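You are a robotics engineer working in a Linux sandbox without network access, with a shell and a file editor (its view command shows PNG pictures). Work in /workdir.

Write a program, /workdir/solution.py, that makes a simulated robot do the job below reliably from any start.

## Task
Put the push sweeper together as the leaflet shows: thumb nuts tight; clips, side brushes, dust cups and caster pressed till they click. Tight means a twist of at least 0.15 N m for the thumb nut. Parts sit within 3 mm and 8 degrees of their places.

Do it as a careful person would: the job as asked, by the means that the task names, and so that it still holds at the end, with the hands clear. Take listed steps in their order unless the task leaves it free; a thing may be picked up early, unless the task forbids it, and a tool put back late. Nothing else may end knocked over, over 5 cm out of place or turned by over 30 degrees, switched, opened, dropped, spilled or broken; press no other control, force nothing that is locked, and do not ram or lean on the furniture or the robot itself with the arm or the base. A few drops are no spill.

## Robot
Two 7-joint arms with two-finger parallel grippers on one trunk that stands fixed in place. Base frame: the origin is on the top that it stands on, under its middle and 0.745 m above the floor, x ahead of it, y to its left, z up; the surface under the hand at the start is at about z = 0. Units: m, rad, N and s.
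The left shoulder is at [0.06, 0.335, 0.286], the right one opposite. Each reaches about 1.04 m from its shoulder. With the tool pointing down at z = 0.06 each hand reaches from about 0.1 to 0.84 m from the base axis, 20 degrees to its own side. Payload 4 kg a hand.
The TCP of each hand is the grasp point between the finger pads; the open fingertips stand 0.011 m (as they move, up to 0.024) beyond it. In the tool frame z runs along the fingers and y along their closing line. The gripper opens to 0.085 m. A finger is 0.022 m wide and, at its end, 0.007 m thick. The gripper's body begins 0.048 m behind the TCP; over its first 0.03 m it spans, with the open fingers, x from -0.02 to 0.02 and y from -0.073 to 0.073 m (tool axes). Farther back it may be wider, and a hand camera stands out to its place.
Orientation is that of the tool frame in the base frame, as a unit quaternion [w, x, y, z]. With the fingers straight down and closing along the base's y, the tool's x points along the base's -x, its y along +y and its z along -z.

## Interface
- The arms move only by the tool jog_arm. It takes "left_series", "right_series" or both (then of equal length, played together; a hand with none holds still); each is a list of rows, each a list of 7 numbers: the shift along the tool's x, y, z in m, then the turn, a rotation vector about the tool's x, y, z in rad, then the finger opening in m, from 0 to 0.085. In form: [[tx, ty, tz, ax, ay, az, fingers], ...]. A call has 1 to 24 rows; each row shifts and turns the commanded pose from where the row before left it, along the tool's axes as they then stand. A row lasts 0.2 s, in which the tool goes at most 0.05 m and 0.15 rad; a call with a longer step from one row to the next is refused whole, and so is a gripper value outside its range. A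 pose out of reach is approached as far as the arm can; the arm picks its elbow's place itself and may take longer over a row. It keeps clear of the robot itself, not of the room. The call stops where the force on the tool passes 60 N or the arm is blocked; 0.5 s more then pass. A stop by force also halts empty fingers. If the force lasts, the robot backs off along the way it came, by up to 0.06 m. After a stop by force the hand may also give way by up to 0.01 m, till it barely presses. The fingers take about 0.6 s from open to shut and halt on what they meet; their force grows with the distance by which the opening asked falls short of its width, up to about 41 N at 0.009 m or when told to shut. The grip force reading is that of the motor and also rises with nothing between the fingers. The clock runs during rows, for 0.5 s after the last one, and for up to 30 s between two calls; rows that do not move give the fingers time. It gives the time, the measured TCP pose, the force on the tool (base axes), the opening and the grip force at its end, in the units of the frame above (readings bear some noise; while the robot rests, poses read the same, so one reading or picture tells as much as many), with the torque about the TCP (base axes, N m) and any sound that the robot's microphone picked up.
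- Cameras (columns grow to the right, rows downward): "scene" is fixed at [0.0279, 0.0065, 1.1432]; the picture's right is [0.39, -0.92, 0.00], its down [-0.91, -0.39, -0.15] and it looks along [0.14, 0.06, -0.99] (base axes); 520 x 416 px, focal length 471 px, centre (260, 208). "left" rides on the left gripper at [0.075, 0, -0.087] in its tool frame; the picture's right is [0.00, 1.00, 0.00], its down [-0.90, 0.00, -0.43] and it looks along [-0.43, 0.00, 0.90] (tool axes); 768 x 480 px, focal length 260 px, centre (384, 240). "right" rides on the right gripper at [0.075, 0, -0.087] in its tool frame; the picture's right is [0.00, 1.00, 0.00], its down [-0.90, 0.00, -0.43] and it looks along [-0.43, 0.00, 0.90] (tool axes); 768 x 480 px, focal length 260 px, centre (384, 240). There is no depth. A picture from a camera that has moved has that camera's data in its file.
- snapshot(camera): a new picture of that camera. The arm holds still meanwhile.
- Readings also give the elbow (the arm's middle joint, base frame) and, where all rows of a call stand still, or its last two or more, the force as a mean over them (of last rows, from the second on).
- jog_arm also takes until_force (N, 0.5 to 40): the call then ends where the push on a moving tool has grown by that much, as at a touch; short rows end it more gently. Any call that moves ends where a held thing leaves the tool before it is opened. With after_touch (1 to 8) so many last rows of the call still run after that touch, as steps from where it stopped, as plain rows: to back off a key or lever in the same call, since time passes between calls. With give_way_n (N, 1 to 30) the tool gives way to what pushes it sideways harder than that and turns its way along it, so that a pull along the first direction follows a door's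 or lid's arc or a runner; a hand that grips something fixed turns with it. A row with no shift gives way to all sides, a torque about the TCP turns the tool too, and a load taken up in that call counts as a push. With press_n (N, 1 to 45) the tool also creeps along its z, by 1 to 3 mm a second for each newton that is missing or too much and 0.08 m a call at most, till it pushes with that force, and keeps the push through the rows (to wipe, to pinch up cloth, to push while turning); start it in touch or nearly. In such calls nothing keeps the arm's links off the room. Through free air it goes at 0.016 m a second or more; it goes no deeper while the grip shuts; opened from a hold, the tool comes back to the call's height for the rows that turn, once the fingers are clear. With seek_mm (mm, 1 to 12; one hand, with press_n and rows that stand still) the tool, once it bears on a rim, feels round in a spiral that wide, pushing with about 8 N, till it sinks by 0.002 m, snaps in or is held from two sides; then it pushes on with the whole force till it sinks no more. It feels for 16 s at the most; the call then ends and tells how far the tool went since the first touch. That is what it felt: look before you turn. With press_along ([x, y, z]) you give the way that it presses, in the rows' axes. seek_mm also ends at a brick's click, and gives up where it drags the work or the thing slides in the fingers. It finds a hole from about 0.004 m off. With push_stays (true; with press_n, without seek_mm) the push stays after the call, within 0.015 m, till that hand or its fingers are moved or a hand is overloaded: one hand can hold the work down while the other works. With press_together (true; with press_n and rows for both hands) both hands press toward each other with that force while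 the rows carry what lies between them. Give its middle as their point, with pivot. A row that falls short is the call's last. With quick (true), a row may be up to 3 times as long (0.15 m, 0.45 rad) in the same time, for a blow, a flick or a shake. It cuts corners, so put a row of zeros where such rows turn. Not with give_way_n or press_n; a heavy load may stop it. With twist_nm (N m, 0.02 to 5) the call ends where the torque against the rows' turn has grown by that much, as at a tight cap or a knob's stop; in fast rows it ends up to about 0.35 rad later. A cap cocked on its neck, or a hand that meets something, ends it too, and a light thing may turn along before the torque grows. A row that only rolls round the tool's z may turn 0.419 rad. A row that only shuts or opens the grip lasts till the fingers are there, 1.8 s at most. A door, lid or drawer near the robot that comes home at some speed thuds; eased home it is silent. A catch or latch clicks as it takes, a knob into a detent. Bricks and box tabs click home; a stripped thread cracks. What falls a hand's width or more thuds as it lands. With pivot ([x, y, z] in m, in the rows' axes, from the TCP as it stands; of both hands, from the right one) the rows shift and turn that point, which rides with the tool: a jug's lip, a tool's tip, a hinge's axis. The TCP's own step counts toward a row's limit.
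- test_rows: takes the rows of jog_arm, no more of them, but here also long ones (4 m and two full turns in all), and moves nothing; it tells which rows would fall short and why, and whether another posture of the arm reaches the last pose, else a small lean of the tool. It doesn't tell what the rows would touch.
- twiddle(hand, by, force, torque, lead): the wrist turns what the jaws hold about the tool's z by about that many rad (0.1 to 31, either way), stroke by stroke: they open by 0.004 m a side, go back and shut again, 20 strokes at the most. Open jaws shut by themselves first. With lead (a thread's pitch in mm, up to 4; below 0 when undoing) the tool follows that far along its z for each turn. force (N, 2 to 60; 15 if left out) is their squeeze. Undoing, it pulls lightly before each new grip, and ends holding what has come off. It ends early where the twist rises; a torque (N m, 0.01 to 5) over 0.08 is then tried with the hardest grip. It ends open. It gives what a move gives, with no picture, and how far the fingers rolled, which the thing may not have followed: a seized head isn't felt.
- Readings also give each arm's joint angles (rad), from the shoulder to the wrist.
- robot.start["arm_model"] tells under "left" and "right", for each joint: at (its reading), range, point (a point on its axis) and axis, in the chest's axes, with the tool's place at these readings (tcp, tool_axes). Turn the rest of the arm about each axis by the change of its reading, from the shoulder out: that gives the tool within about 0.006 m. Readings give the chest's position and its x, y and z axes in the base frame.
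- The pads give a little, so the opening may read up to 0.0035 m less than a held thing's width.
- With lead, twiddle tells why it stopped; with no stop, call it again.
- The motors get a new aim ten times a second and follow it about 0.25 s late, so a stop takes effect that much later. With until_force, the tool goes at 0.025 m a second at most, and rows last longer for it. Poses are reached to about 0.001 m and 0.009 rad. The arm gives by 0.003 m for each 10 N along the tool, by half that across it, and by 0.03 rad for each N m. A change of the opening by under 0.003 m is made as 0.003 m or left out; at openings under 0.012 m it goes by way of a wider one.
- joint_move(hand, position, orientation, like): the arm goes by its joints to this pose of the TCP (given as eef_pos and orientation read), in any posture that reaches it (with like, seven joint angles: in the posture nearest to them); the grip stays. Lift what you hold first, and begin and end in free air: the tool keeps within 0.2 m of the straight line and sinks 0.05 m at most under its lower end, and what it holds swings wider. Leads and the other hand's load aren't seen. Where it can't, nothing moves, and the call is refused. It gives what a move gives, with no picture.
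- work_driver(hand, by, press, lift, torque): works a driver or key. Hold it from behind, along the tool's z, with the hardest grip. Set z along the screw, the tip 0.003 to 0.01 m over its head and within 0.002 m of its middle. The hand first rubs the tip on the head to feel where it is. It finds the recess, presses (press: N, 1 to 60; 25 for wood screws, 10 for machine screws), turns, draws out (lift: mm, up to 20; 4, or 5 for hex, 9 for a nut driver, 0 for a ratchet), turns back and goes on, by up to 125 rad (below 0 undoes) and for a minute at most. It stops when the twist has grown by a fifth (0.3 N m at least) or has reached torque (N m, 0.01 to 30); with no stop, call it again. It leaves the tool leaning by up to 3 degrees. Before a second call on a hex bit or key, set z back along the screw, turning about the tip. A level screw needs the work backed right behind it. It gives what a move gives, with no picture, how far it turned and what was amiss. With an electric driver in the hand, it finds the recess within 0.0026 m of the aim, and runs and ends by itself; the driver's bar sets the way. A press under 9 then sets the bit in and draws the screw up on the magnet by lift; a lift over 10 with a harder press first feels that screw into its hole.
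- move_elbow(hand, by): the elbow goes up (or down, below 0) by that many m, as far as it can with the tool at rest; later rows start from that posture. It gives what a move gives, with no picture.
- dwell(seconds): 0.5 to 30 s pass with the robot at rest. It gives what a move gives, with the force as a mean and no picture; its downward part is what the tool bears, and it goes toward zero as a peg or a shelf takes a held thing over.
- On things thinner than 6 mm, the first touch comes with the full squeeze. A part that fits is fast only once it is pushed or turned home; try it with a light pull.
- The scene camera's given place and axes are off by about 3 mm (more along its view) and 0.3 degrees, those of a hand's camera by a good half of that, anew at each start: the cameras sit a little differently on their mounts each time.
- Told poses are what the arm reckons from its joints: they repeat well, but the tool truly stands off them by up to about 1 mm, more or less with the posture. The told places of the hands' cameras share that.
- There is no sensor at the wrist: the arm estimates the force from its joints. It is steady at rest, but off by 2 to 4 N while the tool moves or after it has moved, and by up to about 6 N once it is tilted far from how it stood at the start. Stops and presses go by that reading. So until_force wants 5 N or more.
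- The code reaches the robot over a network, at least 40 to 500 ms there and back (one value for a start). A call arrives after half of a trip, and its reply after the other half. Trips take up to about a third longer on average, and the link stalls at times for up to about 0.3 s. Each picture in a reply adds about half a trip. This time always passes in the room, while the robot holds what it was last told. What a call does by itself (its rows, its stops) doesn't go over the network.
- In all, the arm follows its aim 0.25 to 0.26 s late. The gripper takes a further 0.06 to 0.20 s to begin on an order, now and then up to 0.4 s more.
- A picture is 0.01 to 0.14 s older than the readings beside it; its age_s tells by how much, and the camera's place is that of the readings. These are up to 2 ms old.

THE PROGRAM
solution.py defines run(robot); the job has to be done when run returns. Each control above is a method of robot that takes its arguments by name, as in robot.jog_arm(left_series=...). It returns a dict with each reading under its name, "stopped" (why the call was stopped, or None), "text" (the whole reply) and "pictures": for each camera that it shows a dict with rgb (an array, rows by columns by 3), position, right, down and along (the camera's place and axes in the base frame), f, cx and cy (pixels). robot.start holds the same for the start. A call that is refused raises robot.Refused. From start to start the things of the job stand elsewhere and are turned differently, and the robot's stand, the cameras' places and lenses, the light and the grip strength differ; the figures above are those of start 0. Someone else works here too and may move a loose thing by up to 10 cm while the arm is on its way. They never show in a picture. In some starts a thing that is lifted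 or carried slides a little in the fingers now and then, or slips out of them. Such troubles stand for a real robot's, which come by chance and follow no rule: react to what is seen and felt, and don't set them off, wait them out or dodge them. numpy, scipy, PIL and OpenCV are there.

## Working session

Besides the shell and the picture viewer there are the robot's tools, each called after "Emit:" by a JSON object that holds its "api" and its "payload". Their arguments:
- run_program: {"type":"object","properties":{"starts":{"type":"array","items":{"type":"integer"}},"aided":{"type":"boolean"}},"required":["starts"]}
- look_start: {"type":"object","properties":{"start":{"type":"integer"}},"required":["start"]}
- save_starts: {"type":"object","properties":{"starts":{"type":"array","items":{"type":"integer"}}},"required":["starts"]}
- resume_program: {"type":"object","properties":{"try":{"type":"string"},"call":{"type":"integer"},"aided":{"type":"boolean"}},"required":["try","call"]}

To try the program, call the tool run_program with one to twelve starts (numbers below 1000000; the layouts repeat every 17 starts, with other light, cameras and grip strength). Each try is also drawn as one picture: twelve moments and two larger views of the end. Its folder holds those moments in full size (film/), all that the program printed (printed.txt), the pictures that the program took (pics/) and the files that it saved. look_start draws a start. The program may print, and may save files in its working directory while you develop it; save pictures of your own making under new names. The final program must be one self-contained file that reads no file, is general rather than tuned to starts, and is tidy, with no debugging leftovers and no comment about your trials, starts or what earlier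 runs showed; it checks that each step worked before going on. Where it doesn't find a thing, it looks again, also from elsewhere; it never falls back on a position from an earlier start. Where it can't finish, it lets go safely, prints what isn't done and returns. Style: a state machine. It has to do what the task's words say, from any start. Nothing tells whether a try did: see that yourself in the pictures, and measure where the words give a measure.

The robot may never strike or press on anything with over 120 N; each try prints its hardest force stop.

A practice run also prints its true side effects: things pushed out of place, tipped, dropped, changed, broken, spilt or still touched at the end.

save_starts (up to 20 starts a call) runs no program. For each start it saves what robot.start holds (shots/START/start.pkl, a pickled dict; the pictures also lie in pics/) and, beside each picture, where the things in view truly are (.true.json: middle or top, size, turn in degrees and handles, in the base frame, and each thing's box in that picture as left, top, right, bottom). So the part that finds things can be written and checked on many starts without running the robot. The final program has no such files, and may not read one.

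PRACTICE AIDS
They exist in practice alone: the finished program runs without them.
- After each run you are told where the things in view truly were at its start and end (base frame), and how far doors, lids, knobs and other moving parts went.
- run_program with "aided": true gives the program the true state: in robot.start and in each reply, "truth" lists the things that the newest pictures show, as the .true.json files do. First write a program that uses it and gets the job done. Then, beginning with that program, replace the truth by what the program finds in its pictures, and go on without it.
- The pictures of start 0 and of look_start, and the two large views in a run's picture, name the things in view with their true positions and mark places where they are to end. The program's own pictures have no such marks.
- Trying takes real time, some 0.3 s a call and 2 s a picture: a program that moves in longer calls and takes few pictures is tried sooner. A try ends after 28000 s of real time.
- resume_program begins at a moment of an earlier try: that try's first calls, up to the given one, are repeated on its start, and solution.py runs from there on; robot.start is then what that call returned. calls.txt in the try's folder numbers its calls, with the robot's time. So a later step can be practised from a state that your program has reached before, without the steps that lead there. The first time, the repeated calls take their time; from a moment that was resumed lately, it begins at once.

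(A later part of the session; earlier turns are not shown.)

View /workdir/v/a.png

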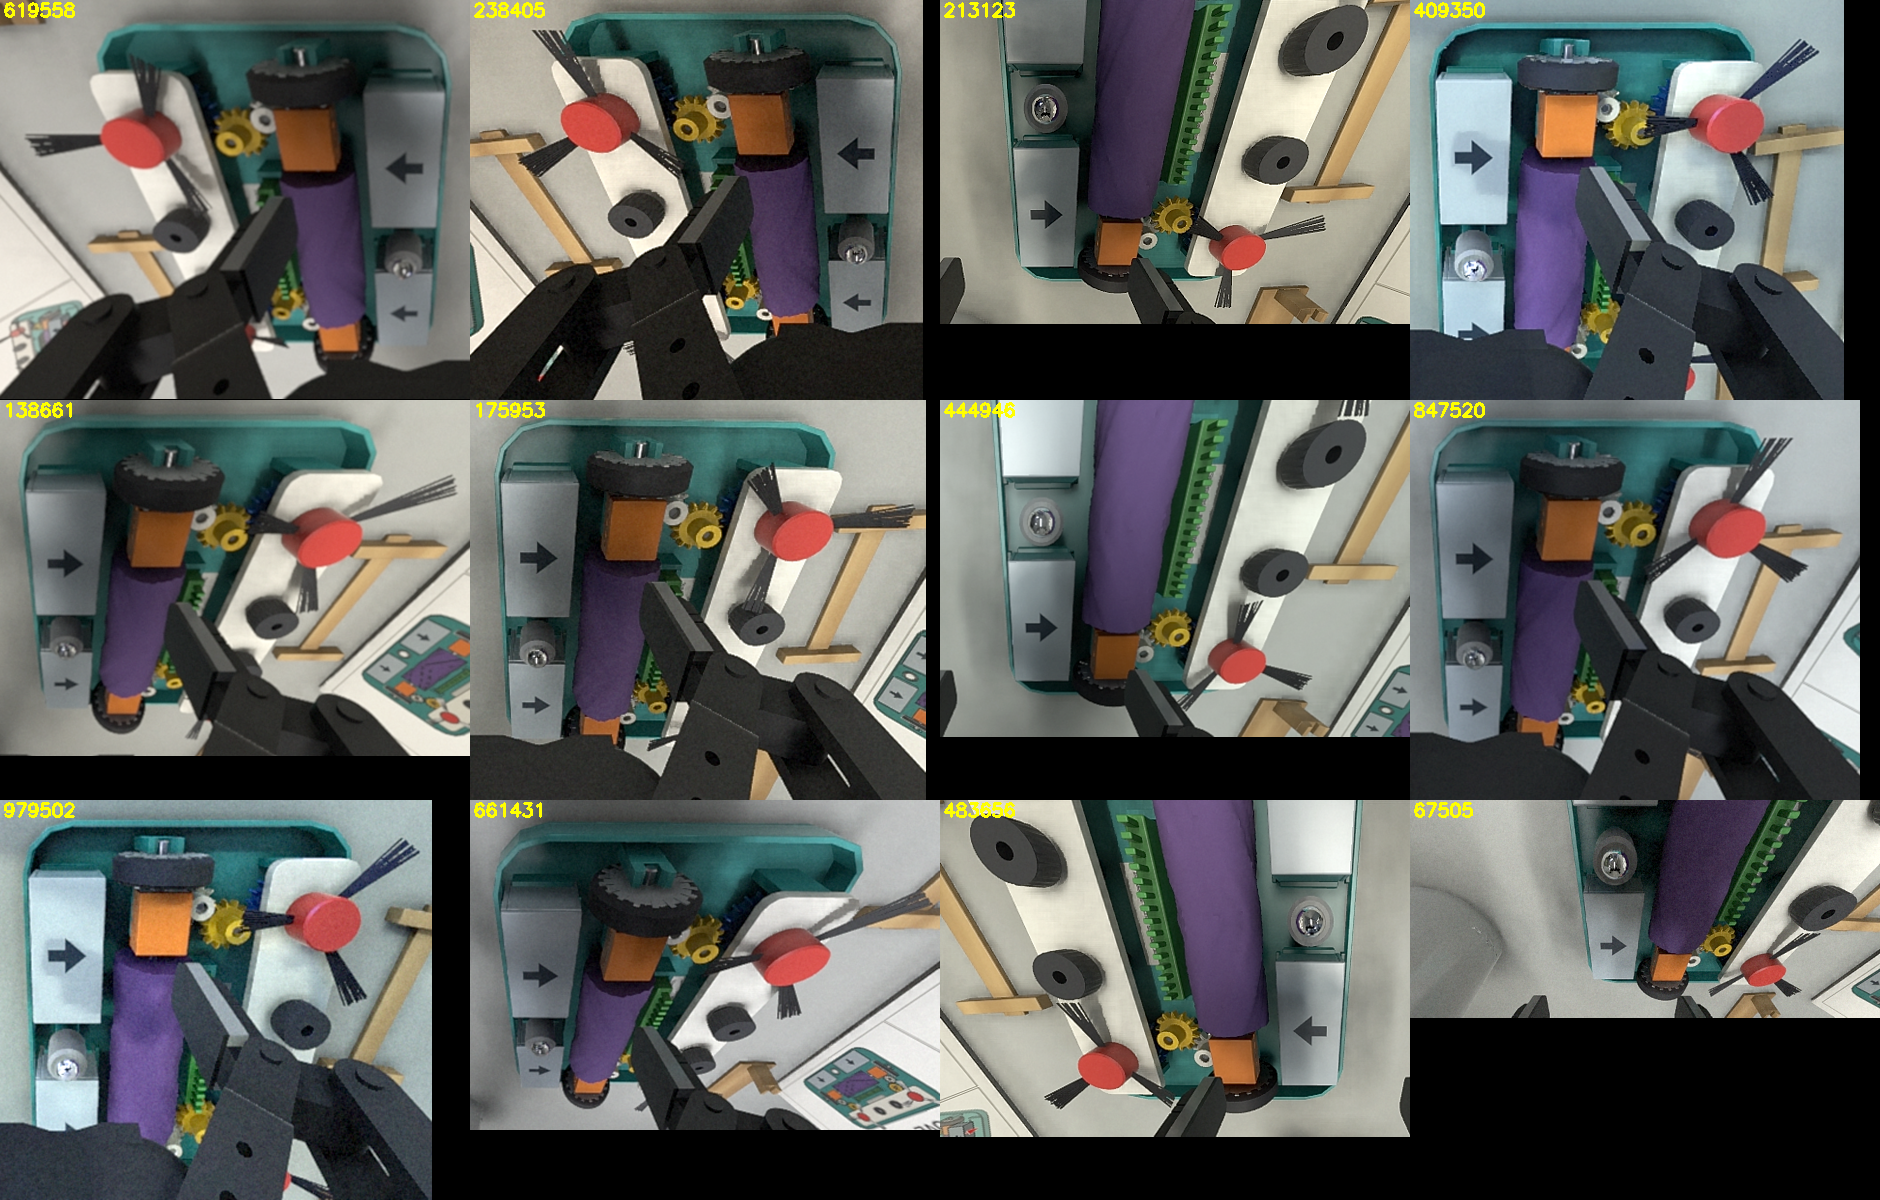

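View /workdir/v/b.png

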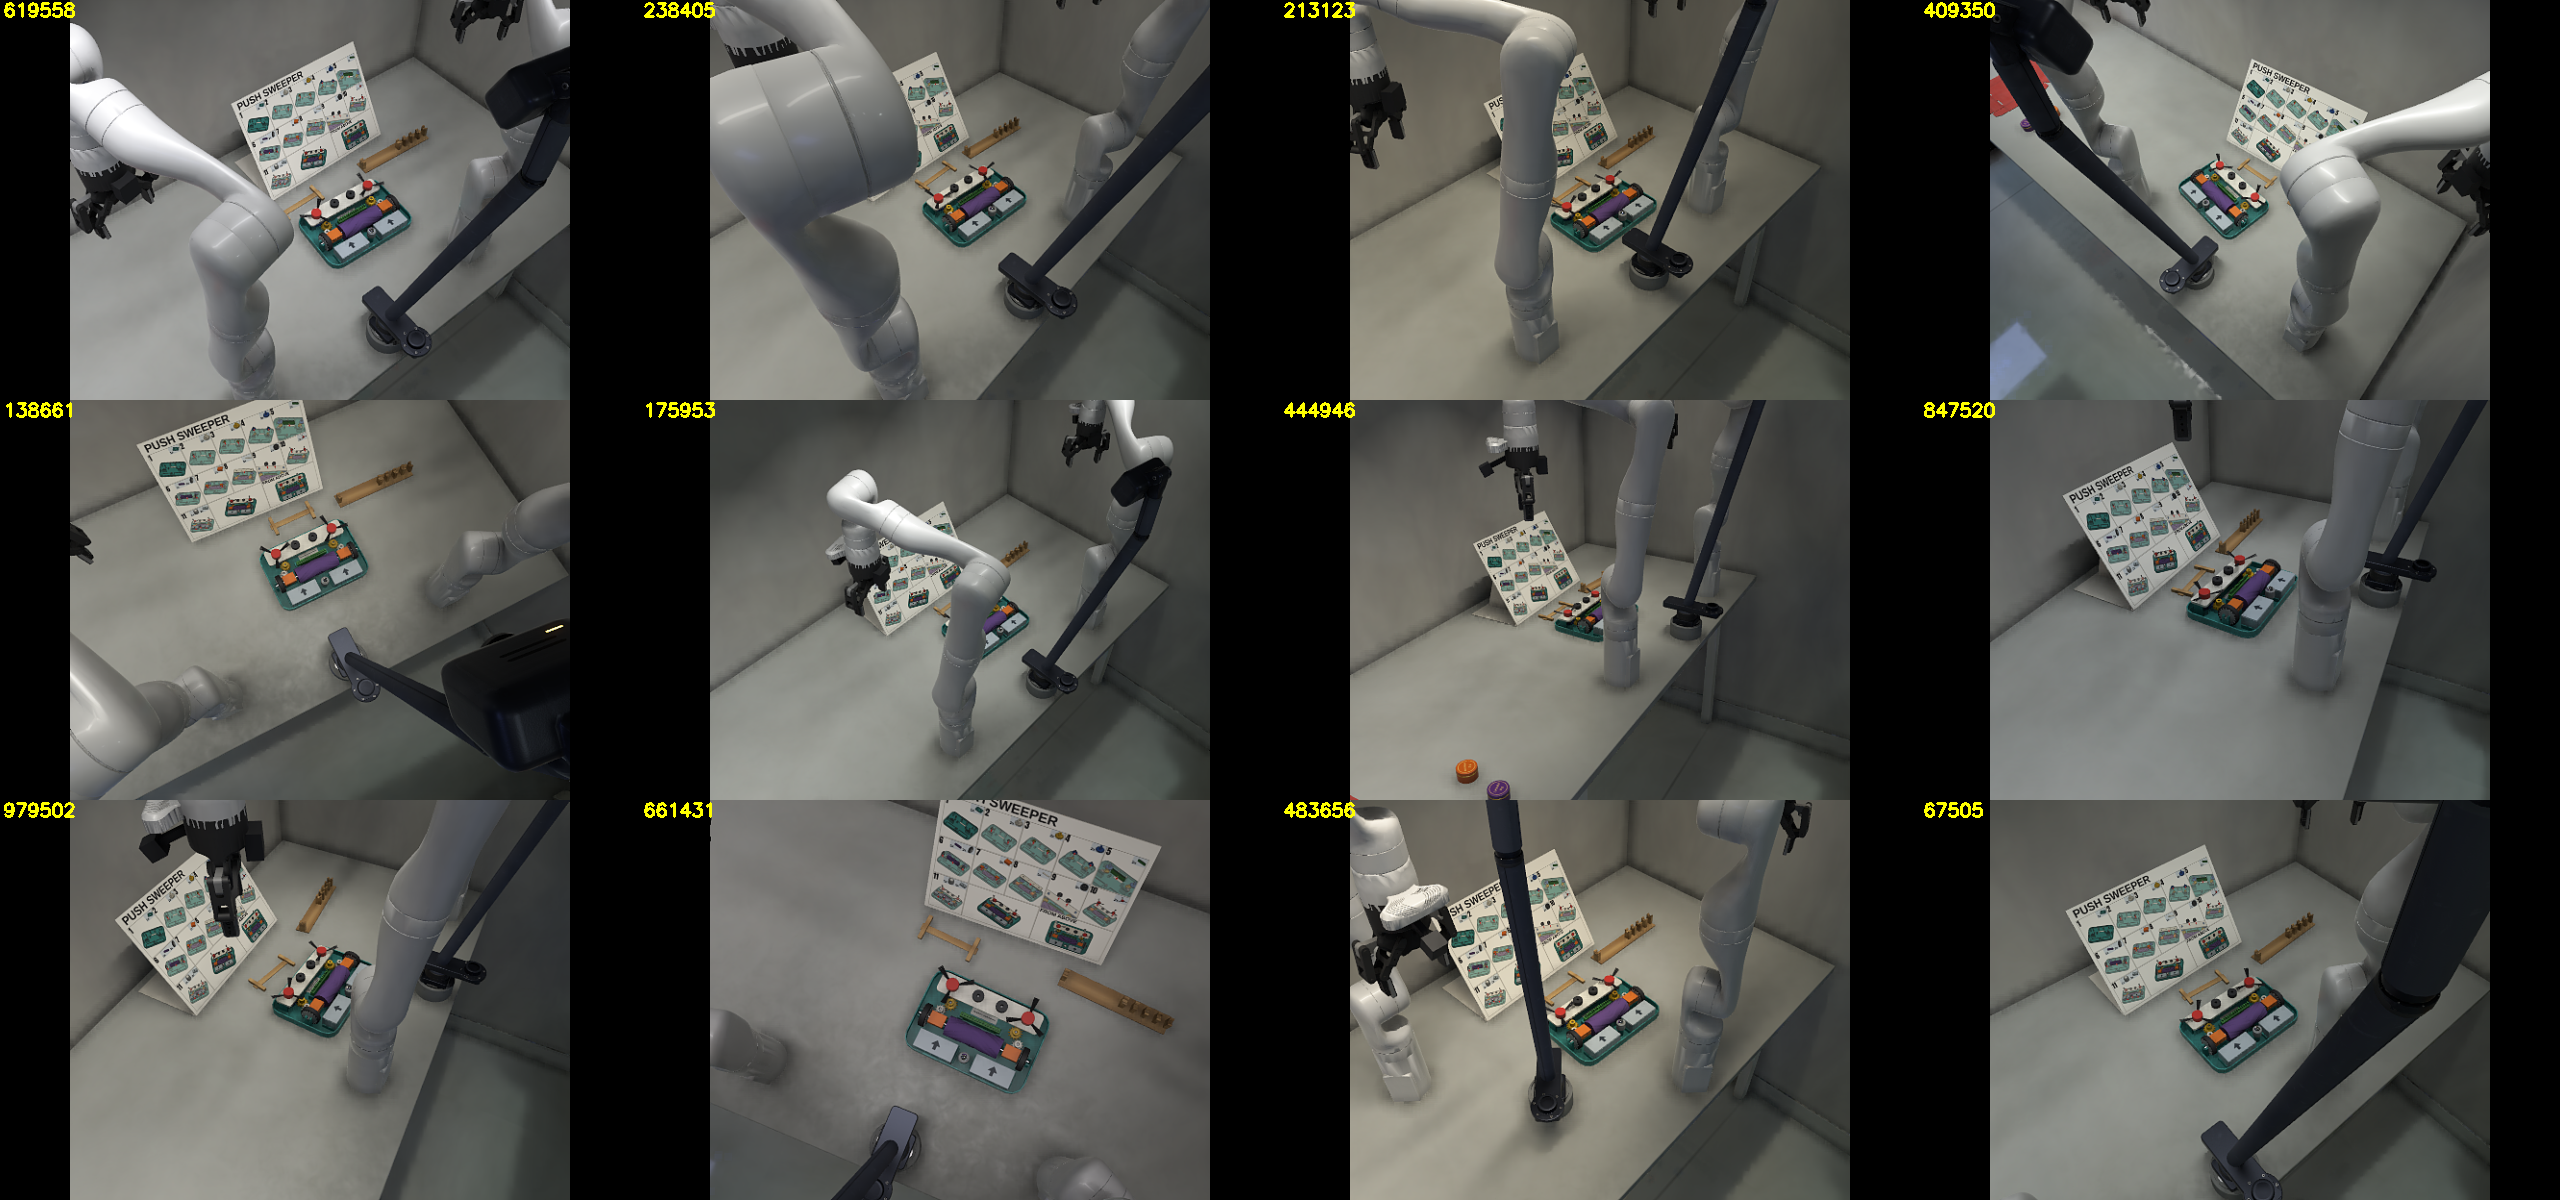

